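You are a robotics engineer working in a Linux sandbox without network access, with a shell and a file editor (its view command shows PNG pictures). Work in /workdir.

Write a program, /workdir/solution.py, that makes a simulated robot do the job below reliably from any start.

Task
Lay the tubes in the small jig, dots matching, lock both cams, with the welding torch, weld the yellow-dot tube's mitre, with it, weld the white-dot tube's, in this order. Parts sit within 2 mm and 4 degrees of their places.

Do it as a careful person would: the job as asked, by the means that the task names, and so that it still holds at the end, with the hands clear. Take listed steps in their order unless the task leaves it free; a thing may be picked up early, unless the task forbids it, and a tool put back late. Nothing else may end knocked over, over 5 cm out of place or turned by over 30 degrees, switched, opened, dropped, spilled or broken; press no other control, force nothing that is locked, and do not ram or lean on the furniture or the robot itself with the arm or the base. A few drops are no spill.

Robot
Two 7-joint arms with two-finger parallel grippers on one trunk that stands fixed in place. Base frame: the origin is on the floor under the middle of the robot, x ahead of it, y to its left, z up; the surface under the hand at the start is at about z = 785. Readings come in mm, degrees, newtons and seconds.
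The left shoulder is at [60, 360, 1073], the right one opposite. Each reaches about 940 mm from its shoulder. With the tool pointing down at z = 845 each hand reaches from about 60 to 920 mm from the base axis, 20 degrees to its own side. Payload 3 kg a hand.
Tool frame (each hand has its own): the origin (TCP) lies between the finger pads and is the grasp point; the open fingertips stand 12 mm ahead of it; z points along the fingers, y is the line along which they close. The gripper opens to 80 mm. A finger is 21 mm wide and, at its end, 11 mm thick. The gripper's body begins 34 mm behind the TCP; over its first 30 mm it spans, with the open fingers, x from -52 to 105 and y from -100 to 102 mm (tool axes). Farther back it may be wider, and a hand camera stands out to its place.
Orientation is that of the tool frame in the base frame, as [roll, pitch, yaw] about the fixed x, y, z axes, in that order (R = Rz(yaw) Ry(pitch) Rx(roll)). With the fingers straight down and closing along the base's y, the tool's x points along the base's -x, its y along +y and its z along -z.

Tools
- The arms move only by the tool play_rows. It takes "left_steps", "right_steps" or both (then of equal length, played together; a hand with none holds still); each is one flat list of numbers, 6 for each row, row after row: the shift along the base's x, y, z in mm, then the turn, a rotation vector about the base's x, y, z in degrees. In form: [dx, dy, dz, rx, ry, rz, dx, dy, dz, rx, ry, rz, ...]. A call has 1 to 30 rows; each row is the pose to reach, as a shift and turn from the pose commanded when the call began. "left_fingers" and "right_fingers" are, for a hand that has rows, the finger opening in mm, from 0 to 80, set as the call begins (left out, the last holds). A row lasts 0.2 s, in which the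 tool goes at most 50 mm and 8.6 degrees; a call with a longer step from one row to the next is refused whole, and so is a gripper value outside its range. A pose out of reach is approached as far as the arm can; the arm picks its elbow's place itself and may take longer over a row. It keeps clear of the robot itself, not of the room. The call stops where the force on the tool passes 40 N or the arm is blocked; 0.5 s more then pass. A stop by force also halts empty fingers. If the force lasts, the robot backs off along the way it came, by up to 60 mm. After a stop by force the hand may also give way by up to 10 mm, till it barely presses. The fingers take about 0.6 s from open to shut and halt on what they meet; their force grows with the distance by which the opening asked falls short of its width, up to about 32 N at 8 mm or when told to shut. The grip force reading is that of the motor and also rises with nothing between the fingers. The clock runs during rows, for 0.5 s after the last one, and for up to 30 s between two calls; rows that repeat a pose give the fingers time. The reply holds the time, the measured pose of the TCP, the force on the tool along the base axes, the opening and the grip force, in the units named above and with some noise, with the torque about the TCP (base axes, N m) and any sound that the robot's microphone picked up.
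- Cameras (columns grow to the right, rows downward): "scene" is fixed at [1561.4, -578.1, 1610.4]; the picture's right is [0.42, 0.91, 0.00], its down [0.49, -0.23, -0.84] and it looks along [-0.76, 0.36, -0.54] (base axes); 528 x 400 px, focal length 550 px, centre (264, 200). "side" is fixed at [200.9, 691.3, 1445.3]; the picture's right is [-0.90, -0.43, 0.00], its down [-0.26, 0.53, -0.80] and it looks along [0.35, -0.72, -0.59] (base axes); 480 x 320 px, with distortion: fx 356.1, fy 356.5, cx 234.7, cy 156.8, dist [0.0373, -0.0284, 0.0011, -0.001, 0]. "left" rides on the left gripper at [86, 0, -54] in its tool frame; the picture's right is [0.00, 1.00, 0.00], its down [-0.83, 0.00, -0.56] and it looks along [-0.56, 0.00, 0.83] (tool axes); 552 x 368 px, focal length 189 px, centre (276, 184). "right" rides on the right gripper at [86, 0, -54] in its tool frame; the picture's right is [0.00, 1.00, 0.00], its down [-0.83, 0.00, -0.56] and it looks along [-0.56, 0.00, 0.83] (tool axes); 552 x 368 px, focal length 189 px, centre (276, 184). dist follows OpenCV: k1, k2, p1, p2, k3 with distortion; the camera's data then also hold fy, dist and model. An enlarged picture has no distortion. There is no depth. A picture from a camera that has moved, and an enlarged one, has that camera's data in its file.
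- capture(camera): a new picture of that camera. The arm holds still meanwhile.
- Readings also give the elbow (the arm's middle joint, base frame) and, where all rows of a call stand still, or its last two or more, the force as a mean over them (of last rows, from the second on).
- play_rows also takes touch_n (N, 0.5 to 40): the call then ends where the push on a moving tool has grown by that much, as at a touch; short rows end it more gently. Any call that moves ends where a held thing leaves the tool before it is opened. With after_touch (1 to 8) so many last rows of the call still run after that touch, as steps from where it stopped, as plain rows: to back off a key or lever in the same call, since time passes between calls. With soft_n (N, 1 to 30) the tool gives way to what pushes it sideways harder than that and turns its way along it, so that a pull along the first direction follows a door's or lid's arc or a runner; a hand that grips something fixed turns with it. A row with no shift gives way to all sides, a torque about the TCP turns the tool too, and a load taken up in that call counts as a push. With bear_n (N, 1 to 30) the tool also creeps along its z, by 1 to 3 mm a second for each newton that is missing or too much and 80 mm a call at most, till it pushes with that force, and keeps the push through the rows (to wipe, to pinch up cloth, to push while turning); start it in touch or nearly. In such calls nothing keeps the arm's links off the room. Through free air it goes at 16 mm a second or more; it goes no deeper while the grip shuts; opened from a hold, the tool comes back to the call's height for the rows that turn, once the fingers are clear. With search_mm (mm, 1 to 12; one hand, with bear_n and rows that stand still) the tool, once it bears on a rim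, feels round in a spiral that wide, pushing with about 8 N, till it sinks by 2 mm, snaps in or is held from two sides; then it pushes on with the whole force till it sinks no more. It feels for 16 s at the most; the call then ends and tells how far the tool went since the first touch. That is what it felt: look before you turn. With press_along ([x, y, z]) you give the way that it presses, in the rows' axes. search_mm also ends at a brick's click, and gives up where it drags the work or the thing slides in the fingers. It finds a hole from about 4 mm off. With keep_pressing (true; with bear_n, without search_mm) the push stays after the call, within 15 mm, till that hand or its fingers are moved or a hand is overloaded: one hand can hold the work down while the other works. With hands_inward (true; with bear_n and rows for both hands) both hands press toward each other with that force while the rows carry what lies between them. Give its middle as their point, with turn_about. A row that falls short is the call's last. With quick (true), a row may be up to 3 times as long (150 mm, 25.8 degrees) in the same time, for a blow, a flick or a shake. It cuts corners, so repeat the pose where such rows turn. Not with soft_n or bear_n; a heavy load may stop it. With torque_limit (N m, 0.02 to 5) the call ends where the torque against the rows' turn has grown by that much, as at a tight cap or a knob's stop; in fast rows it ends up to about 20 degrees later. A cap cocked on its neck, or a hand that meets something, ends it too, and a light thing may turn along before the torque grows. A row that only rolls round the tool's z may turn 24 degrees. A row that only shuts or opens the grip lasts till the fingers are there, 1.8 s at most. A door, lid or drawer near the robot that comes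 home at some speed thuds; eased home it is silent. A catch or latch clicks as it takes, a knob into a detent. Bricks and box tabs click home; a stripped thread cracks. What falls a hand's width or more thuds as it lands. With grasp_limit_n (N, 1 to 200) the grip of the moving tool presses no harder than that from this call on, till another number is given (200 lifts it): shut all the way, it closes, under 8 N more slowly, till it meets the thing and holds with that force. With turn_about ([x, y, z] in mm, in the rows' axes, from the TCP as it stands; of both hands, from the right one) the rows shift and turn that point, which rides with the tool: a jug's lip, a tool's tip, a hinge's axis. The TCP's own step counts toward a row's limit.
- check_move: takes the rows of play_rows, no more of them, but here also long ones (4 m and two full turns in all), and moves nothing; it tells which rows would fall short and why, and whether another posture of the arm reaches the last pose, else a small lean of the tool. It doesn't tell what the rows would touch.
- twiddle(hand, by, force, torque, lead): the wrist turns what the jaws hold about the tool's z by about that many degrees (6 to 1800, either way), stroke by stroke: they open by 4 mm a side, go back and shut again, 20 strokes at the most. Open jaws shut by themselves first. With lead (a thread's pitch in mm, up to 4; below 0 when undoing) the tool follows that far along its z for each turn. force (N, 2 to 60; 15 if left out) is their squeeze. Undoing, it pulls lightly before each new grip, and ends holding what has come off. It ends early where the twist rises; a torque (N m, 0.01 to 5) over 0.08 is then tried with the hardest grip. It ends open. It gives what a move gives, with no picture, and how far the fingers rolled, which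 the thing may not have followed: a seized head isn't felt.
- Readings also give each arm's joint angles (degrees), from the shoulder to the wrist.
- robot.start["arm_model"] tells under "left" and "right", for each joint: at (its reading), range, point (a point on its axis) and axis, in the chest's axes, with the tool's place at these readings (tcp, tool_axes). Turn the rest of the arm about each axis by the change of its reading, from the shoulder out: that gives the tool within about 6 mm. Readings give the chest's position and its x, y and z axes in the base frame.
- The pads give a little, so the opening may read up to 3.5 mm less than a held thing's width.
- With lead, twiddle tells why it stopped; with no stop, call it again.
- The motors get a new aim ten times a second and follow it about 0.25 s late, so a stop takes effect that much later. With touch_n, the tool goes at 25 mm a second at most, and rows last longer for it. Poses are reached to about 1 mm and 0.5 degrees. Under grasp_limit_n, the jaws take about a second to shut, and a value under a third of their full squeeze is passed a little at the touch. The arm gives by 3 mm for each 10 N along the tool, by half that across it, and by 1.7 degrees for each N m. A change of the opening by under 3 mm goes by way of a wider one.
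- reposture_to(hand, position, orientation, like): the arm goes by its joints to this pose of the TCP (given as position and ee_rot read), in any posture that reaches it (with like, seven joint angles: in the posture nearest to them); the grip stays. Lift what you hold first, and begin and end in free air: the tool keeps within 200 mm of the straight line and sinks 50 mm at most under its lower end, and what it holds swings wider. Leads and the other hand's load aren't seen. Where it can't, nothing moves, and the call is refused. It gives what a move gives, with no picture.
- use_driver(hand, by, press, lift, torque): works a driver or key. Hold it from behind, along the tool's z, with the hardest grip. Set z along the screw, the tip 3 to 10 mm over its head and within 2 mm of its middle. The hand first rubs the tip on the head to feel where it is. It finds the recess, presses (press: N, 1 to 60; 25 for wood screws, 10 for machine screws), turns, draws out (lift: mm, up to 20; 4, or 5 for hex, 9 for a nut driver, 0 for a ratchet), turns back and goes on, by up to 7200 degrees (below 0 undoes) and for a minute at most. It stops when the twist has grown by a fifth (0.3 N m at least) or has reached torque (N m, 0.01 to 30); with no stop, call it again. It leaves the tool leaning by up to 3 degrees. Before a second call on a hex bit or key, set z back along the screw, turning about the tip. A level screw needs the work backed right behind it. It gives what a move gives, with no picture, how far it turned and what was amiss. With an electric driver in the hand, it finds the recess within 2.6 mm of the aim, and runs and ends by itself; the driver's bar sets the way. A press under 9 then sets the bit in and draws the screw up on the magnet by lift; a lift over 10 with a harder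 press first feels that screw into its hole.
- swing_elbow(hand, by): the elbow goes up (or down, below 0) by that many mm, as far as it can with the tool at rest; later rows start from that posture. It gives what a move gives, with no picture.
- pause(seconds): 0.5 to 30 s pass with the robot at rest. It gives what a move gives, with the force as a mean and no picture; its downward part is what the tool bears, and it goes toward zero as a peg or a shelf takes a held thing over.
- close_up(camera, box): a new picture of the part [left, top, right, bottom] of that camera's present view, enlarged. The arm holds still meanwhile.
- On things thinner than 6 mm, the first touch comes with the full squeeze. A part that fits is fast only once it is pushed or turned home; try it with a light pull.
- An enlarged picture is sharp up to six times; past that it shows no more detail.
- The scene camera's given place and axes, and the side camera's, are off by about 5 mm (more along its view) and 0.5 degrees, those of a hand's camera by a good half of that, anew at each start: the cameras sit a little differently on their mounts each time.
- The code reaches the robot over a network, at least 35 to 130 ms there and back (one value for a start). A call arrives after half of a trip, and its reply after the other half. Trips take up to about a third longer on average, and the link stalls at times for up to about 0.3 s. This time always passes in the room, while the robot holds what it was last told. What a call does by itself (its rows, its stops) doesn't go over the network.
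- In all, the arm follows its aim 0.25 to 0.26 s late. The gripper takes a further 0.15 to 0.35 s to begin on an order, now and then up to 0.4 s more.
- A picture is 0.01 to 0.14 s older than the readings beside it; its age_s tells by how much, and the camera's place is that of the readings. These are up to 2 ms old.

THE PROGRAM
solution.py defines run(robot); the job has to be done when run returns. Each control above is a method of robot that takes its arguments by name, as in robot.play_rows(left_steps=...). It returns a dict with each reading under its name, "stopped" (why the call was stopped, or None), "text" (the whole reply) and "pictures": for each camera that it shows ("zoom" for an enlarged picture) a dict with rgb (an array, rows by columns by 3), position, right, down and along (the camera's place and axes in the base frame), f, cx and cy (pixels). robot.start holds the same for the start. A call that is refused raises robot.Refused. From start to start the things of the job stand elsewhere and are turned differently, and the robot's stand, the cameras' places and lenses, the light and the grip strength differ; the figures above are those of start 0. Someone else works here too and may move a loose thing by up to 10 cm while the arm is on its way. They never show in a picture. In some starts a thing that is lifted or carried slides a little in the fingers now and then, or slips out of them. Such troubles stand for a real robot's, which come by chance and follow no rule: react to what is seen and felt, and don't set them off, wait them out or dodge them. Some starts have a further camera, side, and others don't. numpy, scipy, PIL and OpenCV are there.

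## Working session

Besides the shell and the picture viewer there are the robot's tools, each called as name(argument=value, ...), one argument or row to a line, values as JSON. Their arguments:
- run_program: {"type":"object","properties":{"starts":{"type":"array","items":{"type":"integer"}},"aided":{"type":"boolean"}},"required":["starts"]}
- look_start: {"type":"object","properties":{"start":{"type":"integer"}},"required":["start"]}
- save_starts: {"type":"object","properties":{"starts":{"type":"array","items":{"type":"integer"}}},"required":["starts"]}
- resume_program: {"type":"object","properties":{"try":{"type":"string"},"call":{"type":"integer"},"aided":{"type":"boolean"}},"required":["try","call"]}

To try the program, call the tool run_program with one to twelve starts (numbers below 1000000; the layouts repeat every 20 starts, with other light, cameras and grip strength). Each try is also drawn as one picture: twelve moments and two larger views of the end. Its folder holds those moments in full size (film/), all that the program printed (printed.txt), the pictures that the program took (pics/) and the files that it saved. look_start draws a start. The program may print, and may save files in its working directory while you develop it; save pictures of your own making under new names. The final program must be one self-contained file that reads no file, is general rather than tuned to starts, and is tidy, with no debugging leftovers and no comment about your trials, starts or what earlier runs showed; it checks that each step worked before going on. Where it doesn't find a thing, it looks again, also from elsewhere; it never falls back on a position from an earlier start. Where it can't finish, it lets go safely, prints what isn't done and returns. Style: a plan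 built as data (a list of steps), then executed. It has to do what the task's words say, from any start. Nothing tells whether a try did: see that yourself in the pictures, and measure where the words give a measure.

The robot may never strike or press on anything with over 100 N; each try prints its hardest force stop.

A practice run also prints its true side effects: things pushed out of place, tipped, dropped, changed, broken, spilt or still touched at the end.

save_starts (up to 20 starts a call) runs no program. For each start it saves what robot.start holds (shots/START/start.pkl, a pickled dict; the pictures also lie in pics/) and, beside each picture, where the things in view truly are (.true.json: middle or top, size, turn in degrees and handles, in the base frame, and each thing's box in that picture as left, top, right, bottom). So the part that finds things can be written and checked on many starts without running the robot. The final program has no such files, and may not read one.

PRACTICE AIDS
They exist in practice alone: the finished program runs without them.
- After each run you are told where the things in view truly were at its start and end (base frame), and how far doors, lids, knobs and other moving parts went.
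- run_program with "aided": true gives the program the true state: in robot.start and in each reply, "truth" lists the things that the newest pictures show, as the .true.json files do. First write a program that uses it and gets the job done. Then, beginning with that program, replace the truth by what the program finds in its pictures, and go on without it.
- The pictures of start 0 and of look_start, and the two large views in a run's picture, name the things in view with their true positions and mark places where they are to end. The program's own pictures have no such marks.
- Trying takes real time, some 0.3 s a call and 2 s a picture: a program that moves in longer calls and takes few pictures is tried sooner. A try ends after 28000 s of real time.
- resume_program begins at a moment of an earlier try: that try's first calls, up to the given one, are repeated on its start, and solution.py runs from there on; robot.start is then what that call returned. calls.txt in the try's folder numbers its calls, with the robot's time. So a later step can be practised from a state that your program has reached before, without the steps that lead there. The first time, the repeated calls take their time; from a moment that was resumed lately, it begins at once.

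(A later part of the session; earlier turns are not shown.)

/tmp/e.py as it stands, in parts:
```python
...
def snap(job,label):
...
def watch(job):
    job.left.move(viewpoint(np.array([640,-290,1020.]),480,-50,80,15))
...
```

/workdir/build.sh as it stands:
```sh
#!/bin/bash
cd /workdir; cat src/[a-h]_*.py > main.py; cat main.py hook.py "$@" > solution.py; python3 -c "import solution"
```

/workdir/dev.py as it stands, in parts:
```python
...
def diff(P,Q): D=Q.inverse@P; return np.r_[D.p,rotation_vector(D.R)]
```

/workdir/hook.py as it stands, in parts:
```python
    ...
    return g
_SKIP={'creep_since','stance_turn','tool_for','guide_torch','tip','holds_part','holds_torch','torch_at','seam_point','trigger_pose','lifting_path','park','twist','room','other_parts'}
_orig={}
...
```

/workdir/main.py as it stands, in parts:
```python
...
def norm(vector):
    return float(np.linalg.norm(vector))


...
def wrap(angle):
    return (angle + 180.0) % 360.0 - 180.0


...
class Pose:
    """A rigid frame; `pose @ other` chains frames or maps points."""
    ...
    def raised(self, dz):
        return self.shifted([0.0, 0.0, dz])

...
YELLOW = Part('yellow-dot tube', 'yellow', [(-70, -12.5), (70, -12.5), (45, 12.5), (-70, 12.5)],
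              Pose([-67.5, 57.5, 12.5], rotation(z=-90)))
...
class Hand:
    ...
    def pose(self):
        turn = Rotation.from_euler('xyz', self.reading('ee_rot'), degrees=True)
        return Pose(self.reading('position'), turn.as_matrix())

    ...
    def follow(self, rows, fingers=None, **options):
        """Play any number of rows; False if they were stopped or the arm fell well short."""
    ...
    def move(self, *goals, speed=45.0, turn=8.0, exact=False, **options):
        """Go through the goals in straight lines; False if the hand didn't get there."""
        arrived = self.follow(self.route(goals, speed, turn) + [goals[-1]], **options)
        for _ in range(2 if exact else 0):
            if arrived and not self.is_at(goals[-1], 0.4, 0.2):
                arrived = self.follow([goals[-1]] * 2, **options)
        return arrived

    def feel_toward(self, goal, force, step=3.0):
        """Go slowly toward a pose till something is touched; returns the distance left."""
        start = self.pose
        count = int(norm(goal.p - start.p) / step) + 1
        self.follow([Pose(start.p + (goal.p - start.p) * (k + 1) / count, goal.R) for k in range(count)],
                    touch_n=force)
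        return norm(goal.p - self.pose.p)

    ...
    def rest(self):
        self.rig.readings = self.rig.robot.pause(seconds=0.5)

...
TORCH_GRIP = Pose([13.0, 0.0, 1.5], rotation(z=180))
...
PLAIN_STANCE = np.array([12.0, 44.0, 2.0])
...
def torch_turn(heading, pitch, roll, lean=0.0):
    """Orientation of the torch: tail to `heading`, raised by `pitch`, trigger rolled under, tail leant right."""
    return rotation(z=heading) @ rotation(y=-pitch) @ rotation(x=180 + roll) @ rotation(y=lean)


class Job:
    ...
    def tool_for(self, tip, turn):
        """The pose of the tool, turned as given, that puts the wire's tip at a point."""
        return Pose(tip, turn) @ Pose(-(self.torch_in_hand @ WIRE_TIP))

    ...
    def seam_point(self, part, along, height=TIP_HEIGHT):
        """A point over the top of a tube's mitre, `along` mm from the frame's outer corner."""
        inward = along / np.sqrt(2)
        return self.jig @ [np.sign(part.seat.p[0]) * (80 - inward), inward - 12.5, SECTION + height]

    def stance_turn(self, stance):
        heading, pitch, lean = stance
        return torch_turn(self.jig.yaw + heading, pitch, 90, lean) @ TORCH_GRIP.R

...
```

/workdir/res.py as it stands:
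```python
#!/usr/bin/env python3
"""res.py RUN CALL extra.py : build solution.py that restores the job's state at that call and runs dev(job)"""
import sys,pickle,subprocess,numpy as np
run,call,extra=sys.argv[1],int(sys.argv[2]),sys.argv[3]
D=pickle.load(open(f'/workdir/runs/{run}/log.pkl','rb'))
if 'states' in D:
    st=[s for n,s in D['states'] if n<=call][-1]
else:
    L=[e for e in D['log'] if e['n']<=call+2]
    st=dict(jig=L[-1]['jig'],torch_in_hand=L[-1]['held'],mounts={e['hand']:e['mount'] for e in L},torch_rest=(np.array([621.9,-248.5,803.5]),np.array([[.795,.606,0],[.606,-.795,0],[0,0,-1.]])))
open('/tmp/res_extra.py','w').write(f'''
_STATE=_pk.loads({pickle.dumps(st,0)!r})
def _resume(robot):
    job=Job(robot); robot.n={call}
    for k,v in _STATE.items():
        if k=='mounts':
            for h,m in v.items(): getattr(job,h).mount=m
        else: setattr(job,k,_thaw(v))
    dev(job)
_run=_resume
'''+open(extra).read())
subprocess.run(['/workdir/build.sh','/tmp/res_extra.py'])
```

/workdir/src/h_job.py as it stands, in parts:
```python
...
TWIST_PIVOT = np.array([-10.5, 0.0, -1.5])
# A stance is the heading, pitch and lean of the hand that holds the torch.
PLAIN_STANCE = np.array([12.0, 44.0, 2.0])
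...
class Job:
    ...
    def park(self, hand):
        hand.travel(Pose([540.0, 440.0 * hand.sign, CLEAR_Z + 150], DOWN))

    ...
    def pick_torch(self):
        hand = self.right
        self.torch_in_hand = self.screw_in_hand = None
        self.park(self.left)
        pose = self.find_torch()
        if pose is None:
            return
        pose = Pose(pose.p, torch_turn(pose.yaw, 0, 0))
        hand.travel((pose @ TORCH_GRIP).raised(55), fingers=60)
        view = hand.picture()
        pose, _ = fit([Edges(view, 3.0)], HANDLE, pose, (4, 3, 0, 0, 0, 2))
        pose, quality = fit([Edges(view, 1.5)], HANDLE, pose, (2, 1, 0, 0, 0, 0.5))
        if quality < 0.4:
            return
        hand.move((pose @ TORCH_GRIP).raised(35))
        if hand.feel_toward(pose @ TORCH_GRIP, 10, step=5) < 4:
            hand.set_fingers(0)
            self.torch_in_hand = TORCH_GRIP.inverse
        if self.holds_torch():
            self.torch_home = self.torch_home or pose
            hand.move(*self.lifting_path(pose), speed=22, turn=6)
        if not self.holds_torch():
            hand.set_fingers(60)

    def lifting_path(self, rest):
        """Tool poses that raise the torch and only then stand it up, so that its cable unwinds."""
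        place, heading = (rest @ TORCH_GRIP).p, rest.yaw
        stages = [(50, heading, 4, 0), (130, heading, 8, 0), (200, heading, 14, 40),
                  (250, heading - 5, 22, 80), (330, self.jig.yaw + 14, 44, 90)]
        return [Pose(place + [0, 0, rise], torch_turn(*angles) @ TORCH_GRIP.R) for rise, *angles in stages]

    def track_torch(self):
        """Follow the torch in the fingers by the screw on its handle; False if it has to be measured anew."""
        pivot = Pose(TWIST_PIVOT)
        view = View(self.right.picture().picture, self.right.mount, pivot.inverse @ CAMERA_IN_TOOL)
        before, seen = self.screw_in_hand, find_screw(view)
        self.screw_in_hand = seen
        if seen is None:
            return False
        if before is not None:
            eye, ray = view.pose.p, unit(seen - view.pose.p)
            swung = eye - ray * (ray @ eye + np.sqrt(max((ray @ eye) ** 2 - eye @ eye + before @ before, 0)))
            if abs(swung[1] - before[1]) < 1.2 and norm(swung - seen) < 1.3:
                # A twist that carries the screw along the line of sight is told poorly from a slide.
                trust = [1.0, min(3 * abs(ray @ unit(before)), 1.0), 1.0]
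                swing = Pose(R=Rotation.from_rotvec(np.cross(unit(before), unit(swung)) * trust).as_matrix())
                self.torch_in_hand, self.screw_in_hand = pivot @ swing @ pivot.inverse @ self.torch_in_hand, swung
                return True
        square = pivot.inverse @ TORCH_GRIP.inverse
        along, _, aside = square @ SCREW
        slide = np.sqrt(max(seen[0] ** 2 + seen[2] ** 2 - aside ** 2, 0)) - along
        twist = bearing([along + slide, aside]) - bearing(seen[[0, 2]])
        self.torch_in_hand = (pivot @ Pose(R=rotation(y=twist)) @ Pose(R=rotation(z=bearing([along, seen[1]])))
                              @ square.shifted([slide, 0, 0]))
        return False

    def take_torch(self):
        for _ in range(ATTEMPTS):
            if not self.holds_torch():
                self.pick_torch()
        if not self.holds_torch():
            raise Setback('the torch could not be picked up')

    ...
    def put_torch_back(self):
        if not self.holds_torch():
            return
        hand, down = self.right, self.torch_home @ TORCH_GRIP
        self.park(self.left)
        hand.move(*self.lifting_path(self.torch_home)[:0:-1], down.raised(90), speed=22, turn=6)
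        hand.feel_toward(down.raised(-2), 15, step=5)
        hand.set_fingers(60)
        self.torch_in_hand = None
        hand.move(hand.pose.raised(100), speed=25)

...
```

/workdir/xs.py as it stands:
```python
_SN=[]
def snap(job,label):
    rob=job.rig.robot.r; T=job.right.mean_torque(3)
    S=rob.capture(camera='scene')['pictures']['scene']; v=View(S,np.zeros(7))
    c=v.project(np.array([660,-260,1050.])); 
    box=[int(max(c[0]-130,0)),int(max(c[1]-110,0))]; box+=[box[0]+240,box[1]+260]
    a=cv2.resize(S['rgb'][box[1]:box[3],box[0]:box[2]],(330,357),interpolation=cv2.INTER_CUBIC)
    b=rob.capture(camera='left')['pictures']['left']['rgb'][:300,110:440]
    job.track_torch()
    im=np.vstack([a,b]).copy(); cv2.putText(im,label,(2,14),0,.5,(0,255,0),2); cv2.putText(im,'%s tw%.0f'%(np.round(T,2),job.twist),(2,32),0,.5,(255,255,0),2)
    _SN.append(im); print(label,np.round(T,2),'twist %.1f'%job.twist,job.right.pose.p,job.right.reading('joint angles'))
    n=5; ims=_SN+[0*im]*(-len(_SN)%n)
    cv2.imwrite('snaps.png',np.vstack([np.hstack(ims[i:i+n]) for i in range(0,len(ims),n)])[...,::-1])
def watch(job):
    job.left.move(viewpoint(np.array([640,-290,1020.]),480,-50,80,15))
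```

resume_program(
  try="046_start184",
  call=24,
)

```text
start 184: the program ran to its end; ended at 107 s after 64 calls; force stops 0; side effects: none; picture: runs/051_start184/film.png
truly, at the start (base frame, mm): mitred bar middle [610.0, 421.0, 797.0], turned -41.0 degrees; yellow-dot tube middle [625.0, 266.0, 797.0], turned 2.0 degrees; white-dot tube middle [672.0, 313.0, 797.0], turned -2.0 degrees; welding torch middle [644.0, -360.0, 801.0], turned -6.0 degrees; yellow cam lever middle [610.0, 60.0, 811.0], turned to 90.0 degrees (shut 0.0, open 90.0); white cam lever middle [720.0, 60.0, 811.0], turned to 90.0 degrees (shut 0.0, open 90.0)
truly, at the end (base frame, mm): mitred bar middle [610.0, 421.0, 797.0], turned -41.0 degrees; yellow-dot tube middle [625.0, 266.0, 797.0], turned 2.0 degrees; white-dot tube middle [672.0, 313.0, 797.0], turned -2.0 degrees; welding torch middle [794.0, -119.0, 1044.0], turned -1.0 degrees; torch trigger middle [802.0, -123.0, 1064.0], turned to -0.0 degrees (shut 0.0, open 8.0); torch cable middle [784.0, -311.0, 1044.0]; gas nozzle middle [688.0, -96.0, 916.0], turned -1.0 degrees; near clamp handle middle [1051.0, -281.0, 950.0], turned to -0.0 degrees (shut 0.0, open 60.0); near clamp arm middle [1019.0, -281.0, 900.0], turned to 1.3 degrees (shut 0.0, open 85.0); near frame rail middle [996.0, -8.0, 869.0], turned -90.0 degrees; angle bracket middle [837.0, -50.0, 804.0], turned -90.0 degrees; fillet base plate middle [820.0, -50.0, 787.0], turned -90.0 degrees; channel offcut middle [860.0, 79.0, 810.0], turned -90.0 degrees; white cam lever middle [720.0, 60.0, 811.0], turned to 90.0 degrees (shut 0.0, open 90.0); yellow cam lever middle [610.0, 60.0, 811.0], turned to 90.0 degrees (shut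 0.0, open 90.0); channel offcut middle [860.0, 156.0, 810.0], turned -92.0 degrees
truly, parts that move: yellow cam lever turns from 0 (shut) to 90 (open) degrees: 90 at the start, 90 to 90 on the way, 90 at the end; white cam lever turns from 0 (shut) to 90 (open) degrees: 90 at the start, 90 to 90 on the way, 90 at the end; torch trigger turns from 0 (shut) to 8 (open) degrees: -0 at the start, -0 to -0 on the way, -0 at the end; near clamp arm turns from 0 (shut) to 85 (open) degrees: 1.3 at the start, 1.3 to 1.3 on the way, 1.3 at the end; near clamp handle turns from 0 (shut) to 60 (open) degrees: -0 at the start, -0 to -0 on the way, -0 at the end; first ram pusher slides from 0 (shut) to 25 (open) mm: 21.7 at the start, 21.7 to 21.7 on the way, 21.7 at the end
start [-0.01  0.03 -0.01] twist -0.8 [ 687.9 -289.6  802.1] [-19.6, 41.1, 27.1, 106.9, -28.7, 38.6, -9.7]
stage0 [ 0.08 -0.07  0.06] twist -9.9 [ 688.5 -288.8  851.1] [-23.3, 34.9, 30.6, 110.8, -25.1, 37.4, -12.0]
stage1 [ 0.19 -0.12 -0.15] twist -18.5 [ 688.4 -289.6  933.2] [-31.0, 26.0, 38.7, 113.6, -18.3, 39.7, -17.3]
stage2 [0.23 0.19 0.07] twist -18.5 [ 687.5 -290.  1001.9] [-46.5, 39.6, 53.4, 94.7, 9.7, 71.9, -40.5]
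stage3 [0.18 0.08 0.08] twist -18.3 [ 687.8 -289.3 1051.5] [-47.2, 61.1, 58.9, 75.3, 25.2, 98.1, -42.7]
stage4 [ 0.13  0.09 -0.06] twist -13.7 [ 688.3 -289.  1132.3] [-59.1, 58.5, 70.1, 87.5, 34.7, 86.4, -59.3]
yellow [ 0.16  0.12 -0.03] twist -13.6 [ 734.6 -133.7 1121.6] [-42.2, 61.4, 69.5, 84.2, 39.0, 68.8, -60.7]
white [ 0.13  0.06 -0.02] twist -13.4 [ 826.7 -133.7 1121. ] [-12.6, 79.5, 63.3, 26.9, 30.0, 89.3, -46.1]
```

View /workdir/runs/051_start184/snaps.png

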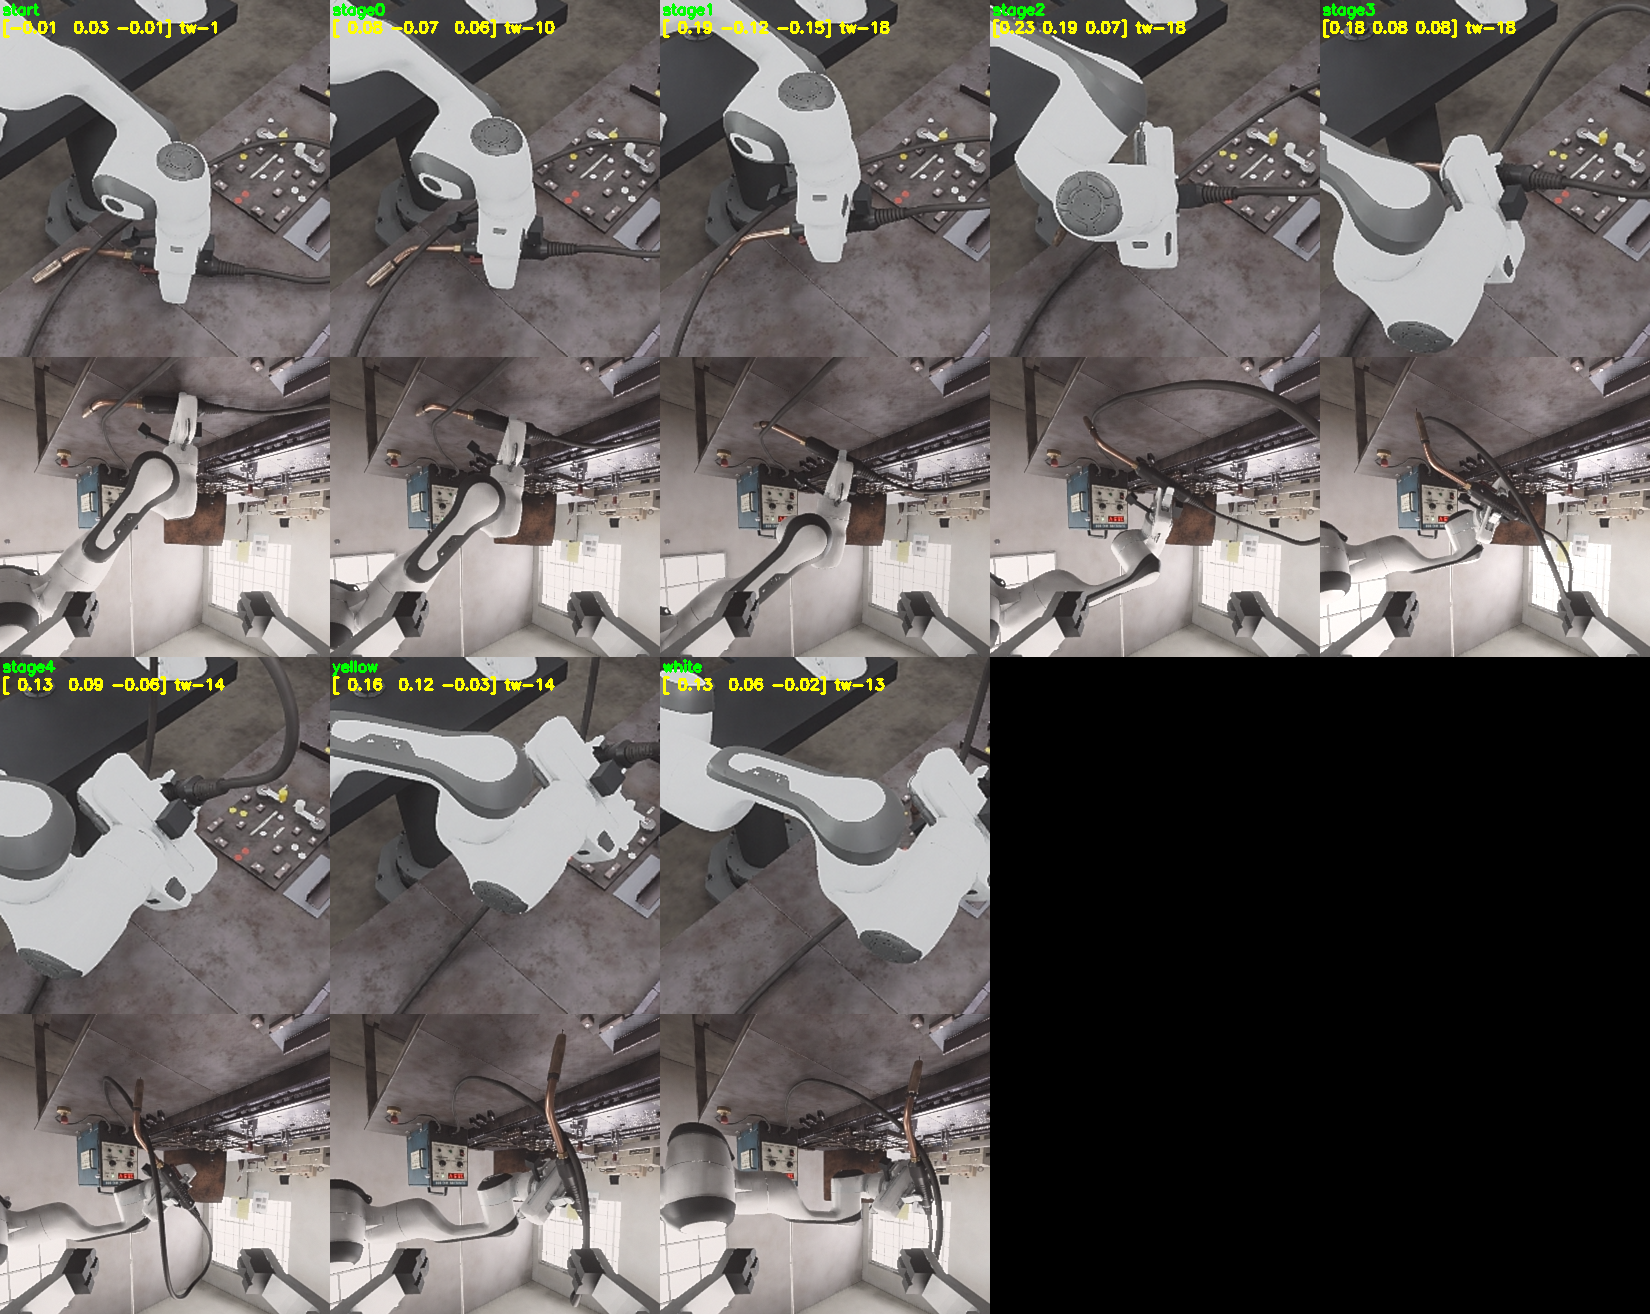

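```bash
cd /workdir; cat >> xs.py <<'E'
def lift(job,stages,n=29):
    h=job.right; rest=h.pose@TORCH_GRIP.inverse; job.torch_in_hand=TORCH_GRIP.inverse
    place,heading=h.pose.p,rest.yaw
    S=np.array([(0,0,heading,0,0)]+[(r,f,heading if hd is None else hd,p,ro) for r,f,hd,p,ro in stages],float)
    d=np.r_[0,np.cumsum(np.maximum(np.hypot(*np.diff(S[:,:2],axis=0).T)/22,np.linalg.norm(np.diff(S[:,2:],axis=0),axis=1)/6))]
    t=np.linspace(0,1,n+1)[1:]; t=0.5*t+0.5*t*t*(3-2*t)
    P=np.array([np.interp(t*d[-1],d,c) for c in S.T]).T
    rows=[Pose(place+[0,0,r]-f*rest.R[:,0],torch_turn(hd,p,ro)@TORCH_GRIP.R) for r,f,hd,p,ro in P]
    print('rows',d[-1],h.follow(rows+rows[-1:]))
def after(job):
    snap(job,'lifted')
    for part in (YELLOW,):
        job.right.move(job.tool_for(job.seam_point(part,17,60),job.stance_turn(PLAIN_STANCE)),speed=25,turn=5); snap(job,part.colour)
E
cat xs.py > /tmp/e.py; cat >> /tmp/e.py <<'E'
def dev(job):
    watch(job)
    lift(job,[(50,0,None,4,0),(130,0,None,8,0),(200,0,None,14,40),(250,0,28,22,80),(330,0,14,44,90)]); after(job)
E
python3 res.py 049_start204 24 /tmp/e.py
```

```text
(no output)
```

resume_program(
  try="049_start204",
  call=24,
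)

```text
start 204: the program ran to its end; ended at 65 s after 17 calls; force stops 0; side effects: none; picture: runs/052_start204/film.png
truly, at the start (base frame, mm): mitred bar middle [610.0, 421.0, 797.0], turned -41.0 degrees; yellow-dot tube middle [625.0, 266.0, 797.0], turned 2.0 degrees; white-dot tube middle [672.0, 313.0, 797.0], turned -2.0 degrees; welding torch middle [644.0, -360.0, 801.0], turned -6.0 degrees; yellow cam lever middle [610.0, 60.0, 811.0], turned to 90.0 degrees (shut 0.0, open 90.0); torch cable middle [710.0, -282.0, 824.0]; torch trigger middle [656.0, -341.0, 801.0], turned to -0.0 degrees (shut 0.0, open 8.0); white cam lever middle [720.0, 60.0, 811.0], turned to 90.0 degrees (shut 0.0, open 90.0)
truly, at the end (base frame, mm): mitred bar middle [610.0, 421.0, 797.0], turned -41.0 degrees; yellow-dot tube middle [625.0, 266.0, 797.0], turned 2.0 degrees; white-dot tube middle [672.0, 313.0, 797.0], turned -2.0 degrees; welding torch middle [698.0, -138.0, 1043.0], turned -4.0 degrees; torch trigger middle [706.0, -143.0, 1062.0], turned to -0.0 degrees (shut 0.0, open 8.0); torch cable middle [720.0, -334.0, 1047.0]; gas nozzle middle [593.0, -97.0, 918.0], turned -4.0 degrees; angle bracket middle [837.0, -50.0, 804.0], turned -90.0 degrees; fillet base plate middle [820.0, -50.0, 787.0], turned -90.0 degrees; white cam lever middle [720.0, 60.0, 811.0], turned to 90.0 degrees (shut 0.0, open 90.0); near clamp arm middle [1019.0, -281.0, 900.0], turned to 1.3 degrees (shut 0.0, open 85.0); near clamp handle middle [1051.0, -281.0, 950.0], turned to -0.0 degrees (shut 0.0, open 60.0); near frame rail middle [996.0, -8.0, 869.0], turned -90.0 degrees; yellow cam lever middle [610.0, 60.0, 811.0], turned to 90.0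 degrees (shut 0.0, open 90.0); channel offcut middle [860.0, 79.0, 810.0], turned -90.0 degrees
truly, parts that move: yellow cam lever turns from 0 (shut) to 90 (open) degrees: 90 at the start, 90 to 90 on the way, 90 at the end; torch trigger turns from 0 (shut) to 8 (open) degrees: -0 at the start, -0 to -0 on the way, -0 at the end; white cam lever turns from 0 (shut) to 90 (open) degrees: 90 at the start, 90 to 90 on the way, 90 at the end; near clamp arm turns from 0 (shut) to 85 (open) degrees: 1.3 at the start, 1.3 to 1.3 on the way, 1.3 at the end; first ram pusher slides from 0 (shut) to 25 (open) mm: 21.7 at the start, 21.7 to 21.7 on the way, 21.7 at the end; near clamp handle turns from 0 (shut) to 60 (open) degrees: -0 at the start, -0 to -0 on the way, -0 at the end
rows 24.181859561181128 True
lifted [ 0.12  0.09 -0.04] twist -19.7 [ 690.1 -290.4 1131.8] [-38.7, 39.2, 34.7, 84.7, 60.3, 102.0, -71.0]
yellow [ 0.19  0.15 -0.03] twist -19.7 [ 730.1 -161.1 1117.6] [-27.7, 43.0, 37.5, 83.0, 65.4, 86.6, -70.7]
```

```bash
cd /workdir; cat xs.py > /tmp/e.py; cat >> /tmp/e.py <<'E'
def dev(job):
    watch(job)
    lift(job,[(40,0,None,0,0),(100,0,None,0,30),(170,0,None,0,65),(240,0,28,14,90),(330,0,14,44,90)]); after(job)
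E
python3 res.py 049_start204 24 /tmp/e.py
```

```text
(no output)
```

resume_program(
  try="049_start204",
  call=24,
)

```text
start 204: the program ran to its end; ended at 65 s after 17 calls; force stops 0; side effects: none; picture: runs/053_start204/film.png
truly, at the start (base frame, mm): mitred bar middle [610.0, 421.0, 797.0], turned -41.0 degrees; yellow-dot tube middle [625.0, 266.0, 797.0], turned 2.0 degrees; white-dot tube middle [672.0, 313.0, 797.0], turned -2.0 degrees; welding torch middle [644.0, -360.0, 801.0], turned -6.0 degrees; yellow cam lever middle [610.0, 60.0, 811.0], turned to 90.0 degrees (shut 0.0, open 90.0); torch cable middle [710.0, -282.0, 824.0]; torch trigger middle [656.0, -341.0, 801.0], turned to -0.0 degrees (shut 0.0, open 8.0); white cam lever middle [720.0, 60.0, 811.0], turned to 90.0 degrees (shut 0.0, open 90.0)
truly, at the end (base frame, mm): mitred bar middle [610.0, 421.0, 797.0], turned -41.0 degrees; yellow-dot tube middle [625.0, 266.0, 797.0], turned 2.0 degrees; white-dot tube middle [672.0, 313.0, 797.0], turned -2.0 degrees; welding torch middle [698.0, -109.0, 1047.0], turned 3.0 degrees; torch trigger middle [706.0, -112.0, 1067.0], turned to -0.0 degrees (shut 0.0, open 8.0); torch cable middle [692.0, -345.0, 1061.0]; gas nozzle middle [592.0, -89.0, 919.0], turned 3.0 degrees; angle bracket middle [837.0, -50.0, 804.0], turned -90.0 degrees; fillet base plate middle [820.0, -50.0, 787.0], turned -90.0 degrees; white cam lever middle [720.0, 60.0, 811.0], turned to 90.0 degrees (shut 0.0, open 90.0); yellow cam lever middle [610.0, 60.0, 811.0], turned to 90.0 degrees (shut 0.0, open 90.0); near frame rail middle [996.0, -8.0, 869.0], turned -90.0 degrees; channel offcut middle [860.0, 79.0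, 810.0], turned -90.0 degrees; near clamp handle middle [1051.0, -281.0, 950.0], turned to -0.0 degrees (shut 0.0, open 60.0); near clamp arm middle [1019.0, -281.0, 900.0], turned to 1.3 degrees (shut 0.0, open 85.0); channel offcut middle [860.0, 156.0, 810.0], turned -92.0 degrees
truly, parts that move: yellow cam lever turns from 0 (shut) to 90 (open) degrees: 90 at the start, 90 to 90 on the way, 90 at the end; torch trigger turns from 0 (shut) to 8 (open) degrees: -0 at the start, -0 to -0 on the way, -0 at the end; white cam lever turns from 0 (shut) to 90 (open) degrees: 90 at the start, 90 to 90 on the way, 90 at the end; near clamp arm turns from 0 (shut) to 85 (open) degrees: 1.3 at the start, 1.3 to 1.3 on the way, 1.3 at the end; first ram pusher slides from 0 (shut) to 25 (open) mm: 21.7 at the start, 21.7 to 21.7 on the way, 21.7 at the end; near clamp handle turns from 0 (shut) to 60 (open) degrees: -0 at the start, -0 to -0 on the way, -0 at the end
rows 23.05519812420724 True
lifted [ 0.11  0.02 -0.13] twist -11.4 [ 690.3 -290.4 1132.2] [-41.5, 40.6, 39.1, 84.6, 57.8, 100.4, -69.9]
yellow [ 0.05 -0.03 -0.14] twist -11.4 [ 730.8 -122.  1124.2] [-27.3, 44.3, 42.5, 83.0, 64.3, 81.3, -69.6]
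```

```bash
cd /workdir; cat >> xs.py <<'E'
def lift2(job,stages):
    h=job.right; rest=h.pose@TORCH_GRIP.inverse; job.torch_in_hand=TORCH_GRIP.inverse
    place,heading=h.pose.p,rest.yaw
    path=[Pose(place+[0,0,r],torch_turn(heading+s*(14-heading),p,ro)@TORCH_GRIP.R) for r,s,p,ro in stages]
    h.move(*path,speed=22,turn=6)
E
cat xs.py > /tmp/e.py; cat >> /tmp/e.py <<'E'
def dev(job):
    watch(job)
    lift2(job,[(35,0,0,0),(170,0,0,70),(240,0.3,14,90),(330,1,44,90)]); after(job)
E
python3 res.py 049_start204 24 /tmp/e.py; for r in 046_start184 041_start144 042_start124 049_start201 049_start209 046_start189 046_start181; do grep -B4 -m1 "< pick_torch" runs/$r/log.txt | head -1 | cut -c1-100; done
```

```text
   #24 42.80 play (r 4 (687.90 -289.50 801.80) F (0.80 -0.60 -0.60) T [ 0.01 -0.    0.01] gap 34.70 
   #24 43.20 play (r 4 (686.40 -290.50 802.30) F (-1.20 0.30 -0.30) T [0.04 0.04 0.01] gap 35.00 q (
   #24 43.40 play (r 4 (689.40 -286.80 801.70) F (-0.70 -0.60 0.30) T [-0.   -0.09  0.01] gap 34.70 
   #23 39.20 play (r 8 (477.30 -358.60 801.80) F (0.00 -0.50 0.30) T [ 0.    0.01 -0.  ] gap 59.90 q
   #23 40.90 play (r 7 (687.40 -284.30 802.00) F (0.00 -0.60 -0.20) T [ 0.02 -0.01 -0.01] gap 60.00 
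   #24 43.30 play (r 4 (687.80 -284.80 802.60) F (-0.40 0.50 0.90) T [ 0.02 -0.06  0.04] gap 34.90 q
   #23 40.40 play (r 8 (476.50 -359.50 801.90) F (0.60 -0.70 1.10) T [-0.01  0.01 -0.  ] gap 60.10 q
```

resume_program(
  try="049_start204",
  call=24,
)

```text
start 204: the program ran to its end; ended at 76 s after 19 calls; force stops 0; side effects: none; picture: runs/054_start204/film.png
truly, at the start (base frame, mm): mitred bar middle [610.0, 421.0, 797.0], turned -41.0 degrees; yellow-dot tube middle [625.0, 266.0, 797.0], turned 2.0 degrees; white-dot tube middle [672.0, 313.0, 797.0], turned -2.0 degrees; welding torch middle [644.0, -360.0, 801.0], turned -6.0 degrees; yellow cam lever middle [610.0, 60.0, 811.0], turned to 90.0 degrees (shut 0.0, open 90.0); torch cable middle [710.0, -282.0, 824.0]; torch trigger middle [656.0, -341.0, 801.0], turned to -0.0 degrees (shut 0.0, open 8.0); white cam lever middle [720.0, 60.0, 811.0], turned to 90.0 degrees (shut 0.0, open 90.0)
truly, at the end (base frame, mm): mitred bar middle [610.0, 421.0, 797.0], turned -41.0 degrees; yellow-dot tube middle [625.0, 266.0, 797.0], turned 2.0 degrees; white-dot tube middle [672.0, 313.0, 797.0], turned -2.0 degrees; welding torch middle [701.0, -106.0, 1048.0], turned 4.0 degrees; torch trigger middle [709.0, -109.0, 1069.0], turned to -0.0 degrees (shut 0.0, open 8.0); torch cable middle [693.0, -342.0, 1062.0]; gas nozzle middle [595.0, -90.0, 919.0], turned 4.0 degrees; angle bracket middle [837.0, -50.0, 804.0], turned -90.0 degrees; fillet base plate middle [820.0, -50.0, 787.0], turned -90.0 degrees; white cam lever middle [720.0, 60.0, 811.0], turned to 90.0 degrees (shut 0.0, open 90.0); yellow cam lever middle [610.0, 60.0, 811.0], turned to 90.0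 degrees (shut 0.0, open 90.0); near frame rail middle [996.0, -8.0, 869.0], turned -90.0 degrees; channel offcut middle [860.0, 79.0, 810.0], turned -90.0 degrees; near clamp handle middle [1051.0, -281.0, 950.0], turned to -0.0 degrees (shut 0.0, open 60.0); near clamp arm middle [1019.0, -281.0, 900.0], turned to 1.3 degrees (shut 0.0, open 85.0); channel offcut middle [860.0, 156.0, 810.0], turned -92.0 degrees
truly, parts that move: yellow cam lever turns from 0 (shut) to 90 (open) degrees: 90 at the start, 90 to 90 on the way, 90 at the end; torch trigger turns from 0 (shut) to 8 (open) degrees: -0 at the start, -0 to -0 on the way, -0 at the end; white cam lever turns from 0 (shut) to 90 (open) degrees: 90 at the start, 90 to 90 on the way, 90 at the end; near clamp arm turns from 0 (shut) to 85 (open) degrees: 1.3 at the start, 1.3 to 1.3 on the way, 1.3 at the end; first ram pusher slides from 0 (shut) to 25 (open) mm: 21.7 at the start, 21.7 to 21.7 on the way, 21.7 at the end; near clamp handle turns from 0 (shut) to 60 (open) degrees: -0 at the start, -0 to -0 on the way, -0 at the end
lifted [ 0.12  0.02 -0.09] twist -10.6 [ 690.1 -287.5 1132. ] [-42.1, 40.7, 40.0, 85.2, 57.7, 99.7, -70.0]
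yellow [ 0.06 -0.04 -0.14] twist -10.6 [ 733.2 -118.  1125.5] [-27.1, 45.1, 43.2, 82.0, 63.5, 80.9, -69.4]
```

resume_program(
  try="041_start144",
  call=24,
)

```text
start 144: the program ran to its end; ended at 78 s after 19 calls; force stops 0; side effects: none; picture: runs/055_start144/film.png
truly, at the start (base frame, mm): mitred bar middle [610.0, 420.0, 797.0], turned -41.0 degrees; yellow-dot tube middle [625.0, 266.0, 797.0], turned 2.0 degrees; white-dot tube middle [672.0, 313.0, 797.0], turned -2.0 degrees; welding torch middle [644.0, -360.0, 801.0], turned -6.0 degrees; yellow cam lever middle [610.0, 60.0, 811.0], turned to 90.0 degrees (shut 0.0, open 90.0); torch cable middle [710.0, -282.0, 824.0]; white cam lever middle [720.0, 60.0, 811.0], turned to 90.0 degrees (shut 0.0, open 90.0); torch trigger middle [656.0, -341.0, 801.0], turned to -0.0 degrees (shut 0.0, open 8.0); angle bracket middle [837.0, -50.0, 804.0], turned -90.0 degrees; fillet base plate middle [820.0, -50.0, 787.0], turned -90.0 degrees
truly, at the end (base frame, mm): mitred bar middle [610.0, 420.0, 797.0], turned -41.0 degrees; yellow-dot tube middle [625.0, 266.0, 797.0], turned 2.0 degrees; white-dot tube middle [672.0, 313.0, 797.0], turned -2.0 degrees; welding torch middle [694.0, -97.0, 1056.0], turned 3.0 degrees; torch trigger middle [702.0, -101.0, 1077.0], turned to -0.0 degrees (shut 0.0, open 8.0); torch cable middle [690.0, -341.0, 1064.0]; gas nozzle middle [588.0, -79.0, 927.0], turned 3.0 degrees; angle bracket middle [837.0, -50.0, 804.0], turned -90.0 degrees; fillet base plate middle [820.0, -50.0, 787.0], turned -90.0 degrees; white cam lever middle [720.0, 60.0, 811.0], turned to 90.0 degrees (shut 0.0, open 90.0); yellow cam lever middle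 [610.0, 60.0, 811.0], turned to 90.0 degrees (shut 0.0, open 90.0); near frame rail middle [996.0, -8.0, 869.0], turned -90.0 degrees; channel offcut middle [860.0, 79.0, 810.0], turned -90.0 degrees; near clamp handle middle [1051.0, -281.0, 950.0], turned to -0.0 degrees (shut 0.0, open 60.0); near clamp arm middle [1019.0, -281.0, 900.0], turned to 1.3 degrees (shut 0.0, open 85.0); channel offcut middle [860.0, 156.0, 810.0], turned -92.0 degrees
truly, parts that move: yellow cam lever turns from 0 (shut) to 90 (open) degrees: 90 at the start, 90 to 90 on the way, 90 at the end; white cam lever turns from 0 (shut) to 90 (open) degrees: 90 at the start, 90 to 90 on the way, 90 at the end; torch trigger turns from 0 (shut) to 8 (open) degrees: -0 at the start, -0 to -0 on the way, -0 at the end; near clamp arm turns from 0 (shut) to 85 (open) degrees: 1.3 at the start, 1.3 to 1.3 on the way, 1.3 at the end; near clamp handle turns from 0 (shut) to 60 (open) degrees: -0 at the start, -0 to -0 on the way, -0 at the end; first ram pusher slides from 0 (shut) to 25 (open) mm: 21.7 at the start, 21.7 to 21.7 on the way, 21.7 at the end
lifted [ 0.11  0.03 -0.11] twist -8.8 [ 688.6 -290.6 1132.2] [-41.3, 39.8, 38.3, 85.5, 58.7, 100.5, -70.5]
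yellow [ 0.06 -0.04 -0.13] twist -8.8 [ 723.9 -111.  1130.8] [-26.7, 42.7, 42.3, 84.3, 65.5, 81.1, -69.9]
```

resume_program(
  try="042_start124",
  call=24,
)

```text
start 124: the program ran to its end; ended at 78 s after 19 calls; force stops 0; side effects: none; picture: runs/056_start124/film.png
truly, at the start (base frame, mm): mitred bar middle [610.0, 420.0, 797.0], turned -41.0 degrees; yellow-dot tube middle [625.0, 266.0, 797.0], turned 2.0 degrees; white-dot tube middle [672.0, 313.0, 797.0], turned -2.0 degrees; welding torch middle [644.0, -360.0, 801.0], turned -6.0 degrees; torch cable middle [710.0, -282.0, 824.0]; torch trigger middle [656.0, -341.0, 801.0], turned to -0.0 degrees (shut 0.0, open 8.0); yellow cam lever middle [610.0, 60.0, 811.0], turned to 90.0 degrees (shut 0.0, open 90.0); white cam lever middle [720.0, 60.0, 811.0], turned to 90.0 degrees (shut 0.0, open 90.0)
truly, at the end (base frame, mm): mitred bar middle [610.0, 420.0, 797.0], turned -41.0 degrees; yellow-dot tube middle [625.0, 266.0, 797.0], turned 2.0 degrees; white-dot tube middle [672.0, 313.0, 797.0], turned -2.0 degrees; welding torch middle [698.0, -97.0, 1045.0], turned 3.0 degrees; torch trigger middle [706.0, -99.0, 1066.0], turned to -0.0 degrees (shut 0.0, open 8.0); torch cable middle [692.0, -332.0, 1059.0]; gas nozzle middle [592.0, -84.0, 915.0], turned 3.0 degrees; angle bracket middle [837.0, -50.0, 804.0], turned -90.0 degrees; fillet base plate middle [820.0, -50.0, 787.0], turned -90.0 degrees; white cam lever middle [720.0, 60.0, 811.0], turned to 90.0 degrees (shut 0.0, open 90.0); yellow cam lever middle [610.0, 60.0, 811.0], turned to 90.0 degrees (shut 0.0, open 90.0); near frame rail middle [996.0, -8.0, 869.0], turned -90.0 degrees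; channel offcut middle [860.0, 79.0, 810.0], turned -90.0 degrees; near clamp handle middle [1051.0, -281.0, 950.0], turned to -0.0 degrees (shut 0.0, open 60.0); near clamp arm middle [1019.0, -281.0, 900.0], turned to 1.3 degrees (shut 0.0, open 85.0); channel offcut middle [860.0, 156.0, 810.0], turned -92.0 degrees
truly, parts that move: torch trigger turns from 0 (shut) to 8 (open) degrees: -0 at the start, -0 to -0 on the way, -0 at the end; yellow cam lever turns from 0 (shut) to 90 (open) degrees: 90 at the start, 90 to 90 on the way, 90 at the end; white cam lever turns from 0 (shut) to 90 (open) degrees: 90 at the start, 90 to 90 on the way, 90 at the end; near clamp arm turns from 0 (shut) to 85 (open) degrees: 1.3 at the start, 1.3 to 1.3 on the way, 1.3 at the end; near clamp handle turns from 0 (shut) to 60 (open) degrees: -0 at the start, -0 to -0 on the way, -0 at the end; first ram pusher slides from 0 (shut) to 25 (open) mm: 21.7 at the start, 21.7 to 21.7 on the way, 21.7 at the end
lifted [ 0.11  0.02 -0.12] twist -8.2 [ 689.2 -286.6 1131.9] [-42.7, 41.1, 41.1, 85.3, 57.0, 99.3, -69.6]
yellow [ 0.07 -0.01 -0.14] twist -8.1 [ 730.6 -107.3 1123.6] [-27.2, 45.2, 44.5, 83.0, 63.4, 79.2, -69.8]
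```

```bash
cd /workdir; python3 - <<'E'
p='src/h_job.py'; s=open(p).read()
a=s.index("    def lifting_path(self, rest):"); b=s.index("    def track_torch(self):")
s=s[:a]+'''    def torch_path(self, rest, stages):
        """Tool poses at the stages between the torch's rest on the table and its welding stance."""
        place, swing = (rest @ TORCH_GRIP).p, wrap(self.jig.yaw + PLAIN_STANCE[0] - rest.yaw)
        return [Pose(place + [0, 0, rise], torch_turn(rest.yaw + share * swing, pitch, roll) @ TORCH_GRIP.R)
                for rise, share, pitch, roll in stages]

'''+s[b:]
s=s.replace("hand.move(*self.lifting_path(pose), speed=22, turn=6)","hand.move(*self.torch_path(pose, LIFTING), speed=22, turn=6)")
s=s.replace("""        hand, down = self.right, self.torch_home @ TORCH_GRIP
        self.park(self.left)
        hand.move(*self.lifting_path(self.torch_home)[:0:-1], down.raised(90), speed=22, turn=6)
        hand.feel_toward(down.raised(-2), 15, step=5)
""","""        hand = self.right
        self.park(self.left)
        hand.move(*self.torch_path(self.torch_home, LOWERING), speed=22, turn=6)
        hand.feel_toward((self.torch_home @ TORCH_GRIP).raised(-2), 15, step=5)
""")
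s=s.replace("""# A stance is the heading""","""# A stage is the torch's rise, its share of the swing toward the jig, its pitch and its roll. Rolling early on the
# way up sheds a cable that lies over the neck before it can slip under it.
LIFTING = [(35, 0, 0, 0), (170, 0, 0, 70), (240, 0.3, 14, 90), (330, 1, 44, 90)]
LOWERING = [(330, 1, 44, 90), (250, 0.2, 22, 80), (200, 0, 14, 40), (130, 0, 8, 0), (90, 0, 0, 0)]
# A stance is the heading""")
open(p,'w').write(s)
p='hook.py'; s=open(p).read(); s=s.replace("'lifting_path'","'torch_path'"); open(p,'w').write(s)
E
cat xs.py > /tmp/e.py; cat >> /tmp/e.py <<'E'
def dev(job):
    h=job.right; rest=h.pose@TORCH_GRIP.inverse; job.torch_home=Pose(rest.p,torch_turn(rest.yaw,0,0)); job.torch_in_hand=TORCH_GRIP.inverse
    h.move(*job.torch_path(job.torch_home,LIFTING),speed=22,turn=6)
    for k in range(4):
        watch(job); after(job); job.put_torch_back(); watch(job); job.torch_in_hand=TORCH_GRIP.inverse
        if k<3: job.take_torch()
E
python3 res.py 049_start204 24 /tmp/e.py
```

```text
(no output)
```

resume_program(
  try="049_start204",
  call=24,
)

```text
start 204: the program ran to its end; ended at 381 s after 138 calls; force stops 0; side effects: none; picture: runs/057_start204/film.png
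truly, at the start (base frame, mm): mitred bar middle [610.0, 421.0, 797.0], turned -41.0 degrees; yellow-dot tube middle [625.0, 266.0, 797.0], turned 2.0 degrees; white-dot tube middle [672.0, 313.0, 797.0], turned -2.0 degrees; welding torch middle [644.0, -360.0, 801.0], turned -6.0 degrees; yellow cam lever middle [610.0, 60.0, 811.0], turned to 90.0 degrees (shut 0.0, open 90.0); torch cable middle [710.0, -282.0, 824.0]; torch trigger middle [656.0, -341.0, 801.0], turned to -0.0 degrees (shut 0.0, open 8.0); white cam lever middle [720.0, 60.0, 811.0], turned to 90.0 degrees (shut 0.0, open 90.0)
truly, at the end (base frame, mm): mitred bar middle [610.0, 421.0, 797.0], turned -41.0 degrees; yellow-dot tube middle [625.0, 266.0, 797.0], turned 2.0 degrees; white-dot tube middle [672.0, 313.0, 797.0], turned -2.0 degrees; welding torch middle [647.0, -361.0, 798.0], turned -6.0 degrees; torch cable middle [722.0, -274.0, 819.0]; torch trigger middle [658.0, -342.0, 800.0], turned to -0.0 degrees (shut 0.0, open 8.0); gas nozzle middle [519.0, -471.0, 795.0], turned -6.0 degrees; fillet base plate middle [820.0, -50.0, 787.0], turned -90.0 degrees; angle bracket middle [837.0, -50.0, 804.0], turned -90.0 degrees; near clamp arm middle [1019.0, -281.0, 900.0], turned to 1.3 degrees (shut 0.0, open 85.0); first ram pusher middle [1002.0, -466.0, 877.0], slid to 21.7 (shut 0.0, open 25.0); white cam lever middle [720.0, 60.0, 811.0], turned to 90.0 degrees (shut 0.0, open 90.0); near clamp handle middle [1051.0, -281.0, 950.0], turned to -0.0 degrees (shut 0.0, open 60.0); yellow cam lever middle [610.0, 60.0, 811.0], turned to 89.9 degrees (shut 0.0, open 90.0); tube offcut middle [888.0, -620.0, 800.0], turned -35.0 degrees; channel offcut middle [860.0, 79.0, 810.0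], turned -90.0 degrees
truly, parts that move: yellow cam lever turns from 0 (shut) to 90 (open) degrees: 90 at the start, 89.9 to 90 on the way, 89.9 at the end; torch trigger turns from 0 (shut) to 8 (open) degrees: -0 at the start, -0 to -0 on the way, -0 at the end; white cam lever turns from 0 (shut) to 90 (open) degrees: 90 at the start, 89.9 to 90 on the way, 90 at the end; near clamp arm turns from 0 (shut) to 85 (open) degrees: 1.3 at the start, 1.3 to 1.3 on the way, 1.3 at the end; first ram pusher slides from 0 (shut) to 25 (open) mm: 21.7 at the start, 21.7 to 21.7 on the way, 21.7 at the end; near clamp handle turns from 0 (shut) to 60 (open) degrees: -0 at the start, -0 to -0 on the way, -0 at the end
lifted [ 0.13  0.06 -0.15] twist -9.8 [ 689.7 -286.8 1130.8] [-42.7, 39.1, 40.0, 87.7, 59.2, 97.7, -71.0]
yellow [ 0.07 -0.02 -0.17] twist -9.7 [ 737.8 -114.1 1129.4] [-26.2, 45.7, 43.0, 80.5, 63.5, 80.8, -68.1]
lifted [ 0.13  0.04 -0.05] twist 7.6 [ 685.5 -295.  1131.6] [-45.1, 39.0, 41.9, 88.7, 58.1, 97.5, -71.0]
yellow [ 0.08  0.08 -0.12] twist 7.6 [ 720.1  -33.9 1128.1] [-22.5, 46.0, 47.8, 83.3, 64.3, 71.9, -69.4]
lifted [ 0.17  0.1  -0.12] twist 0.0 [ 695.4 -287.  1131.4] [-46.8, 42.5, 46.9, 86.8, 54.8, 94.5, -68.9]
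yellow [ 0.07  0.02 -0.23] twist 0.0 [ 729.4  -69.2 1127.6] [-26.7, 48.0, 50.1, 82.3, 60.6, 73.7, -67.9]
lifted [ 0.17  0.11 -0.12] twist 0.0 [ 690.3 -290.1 1132.5] [-48.9, 42.8, 49.2, 87.8, 53.5, 94.1, -68.6]
yellow [ 0.08  0.04 -0.23] twist 0.0 [ 731.2  -67.8 1128.2] [-27.3, 49.2, 51.7, 81.6, 58.7, 73.0, -67.4]
```

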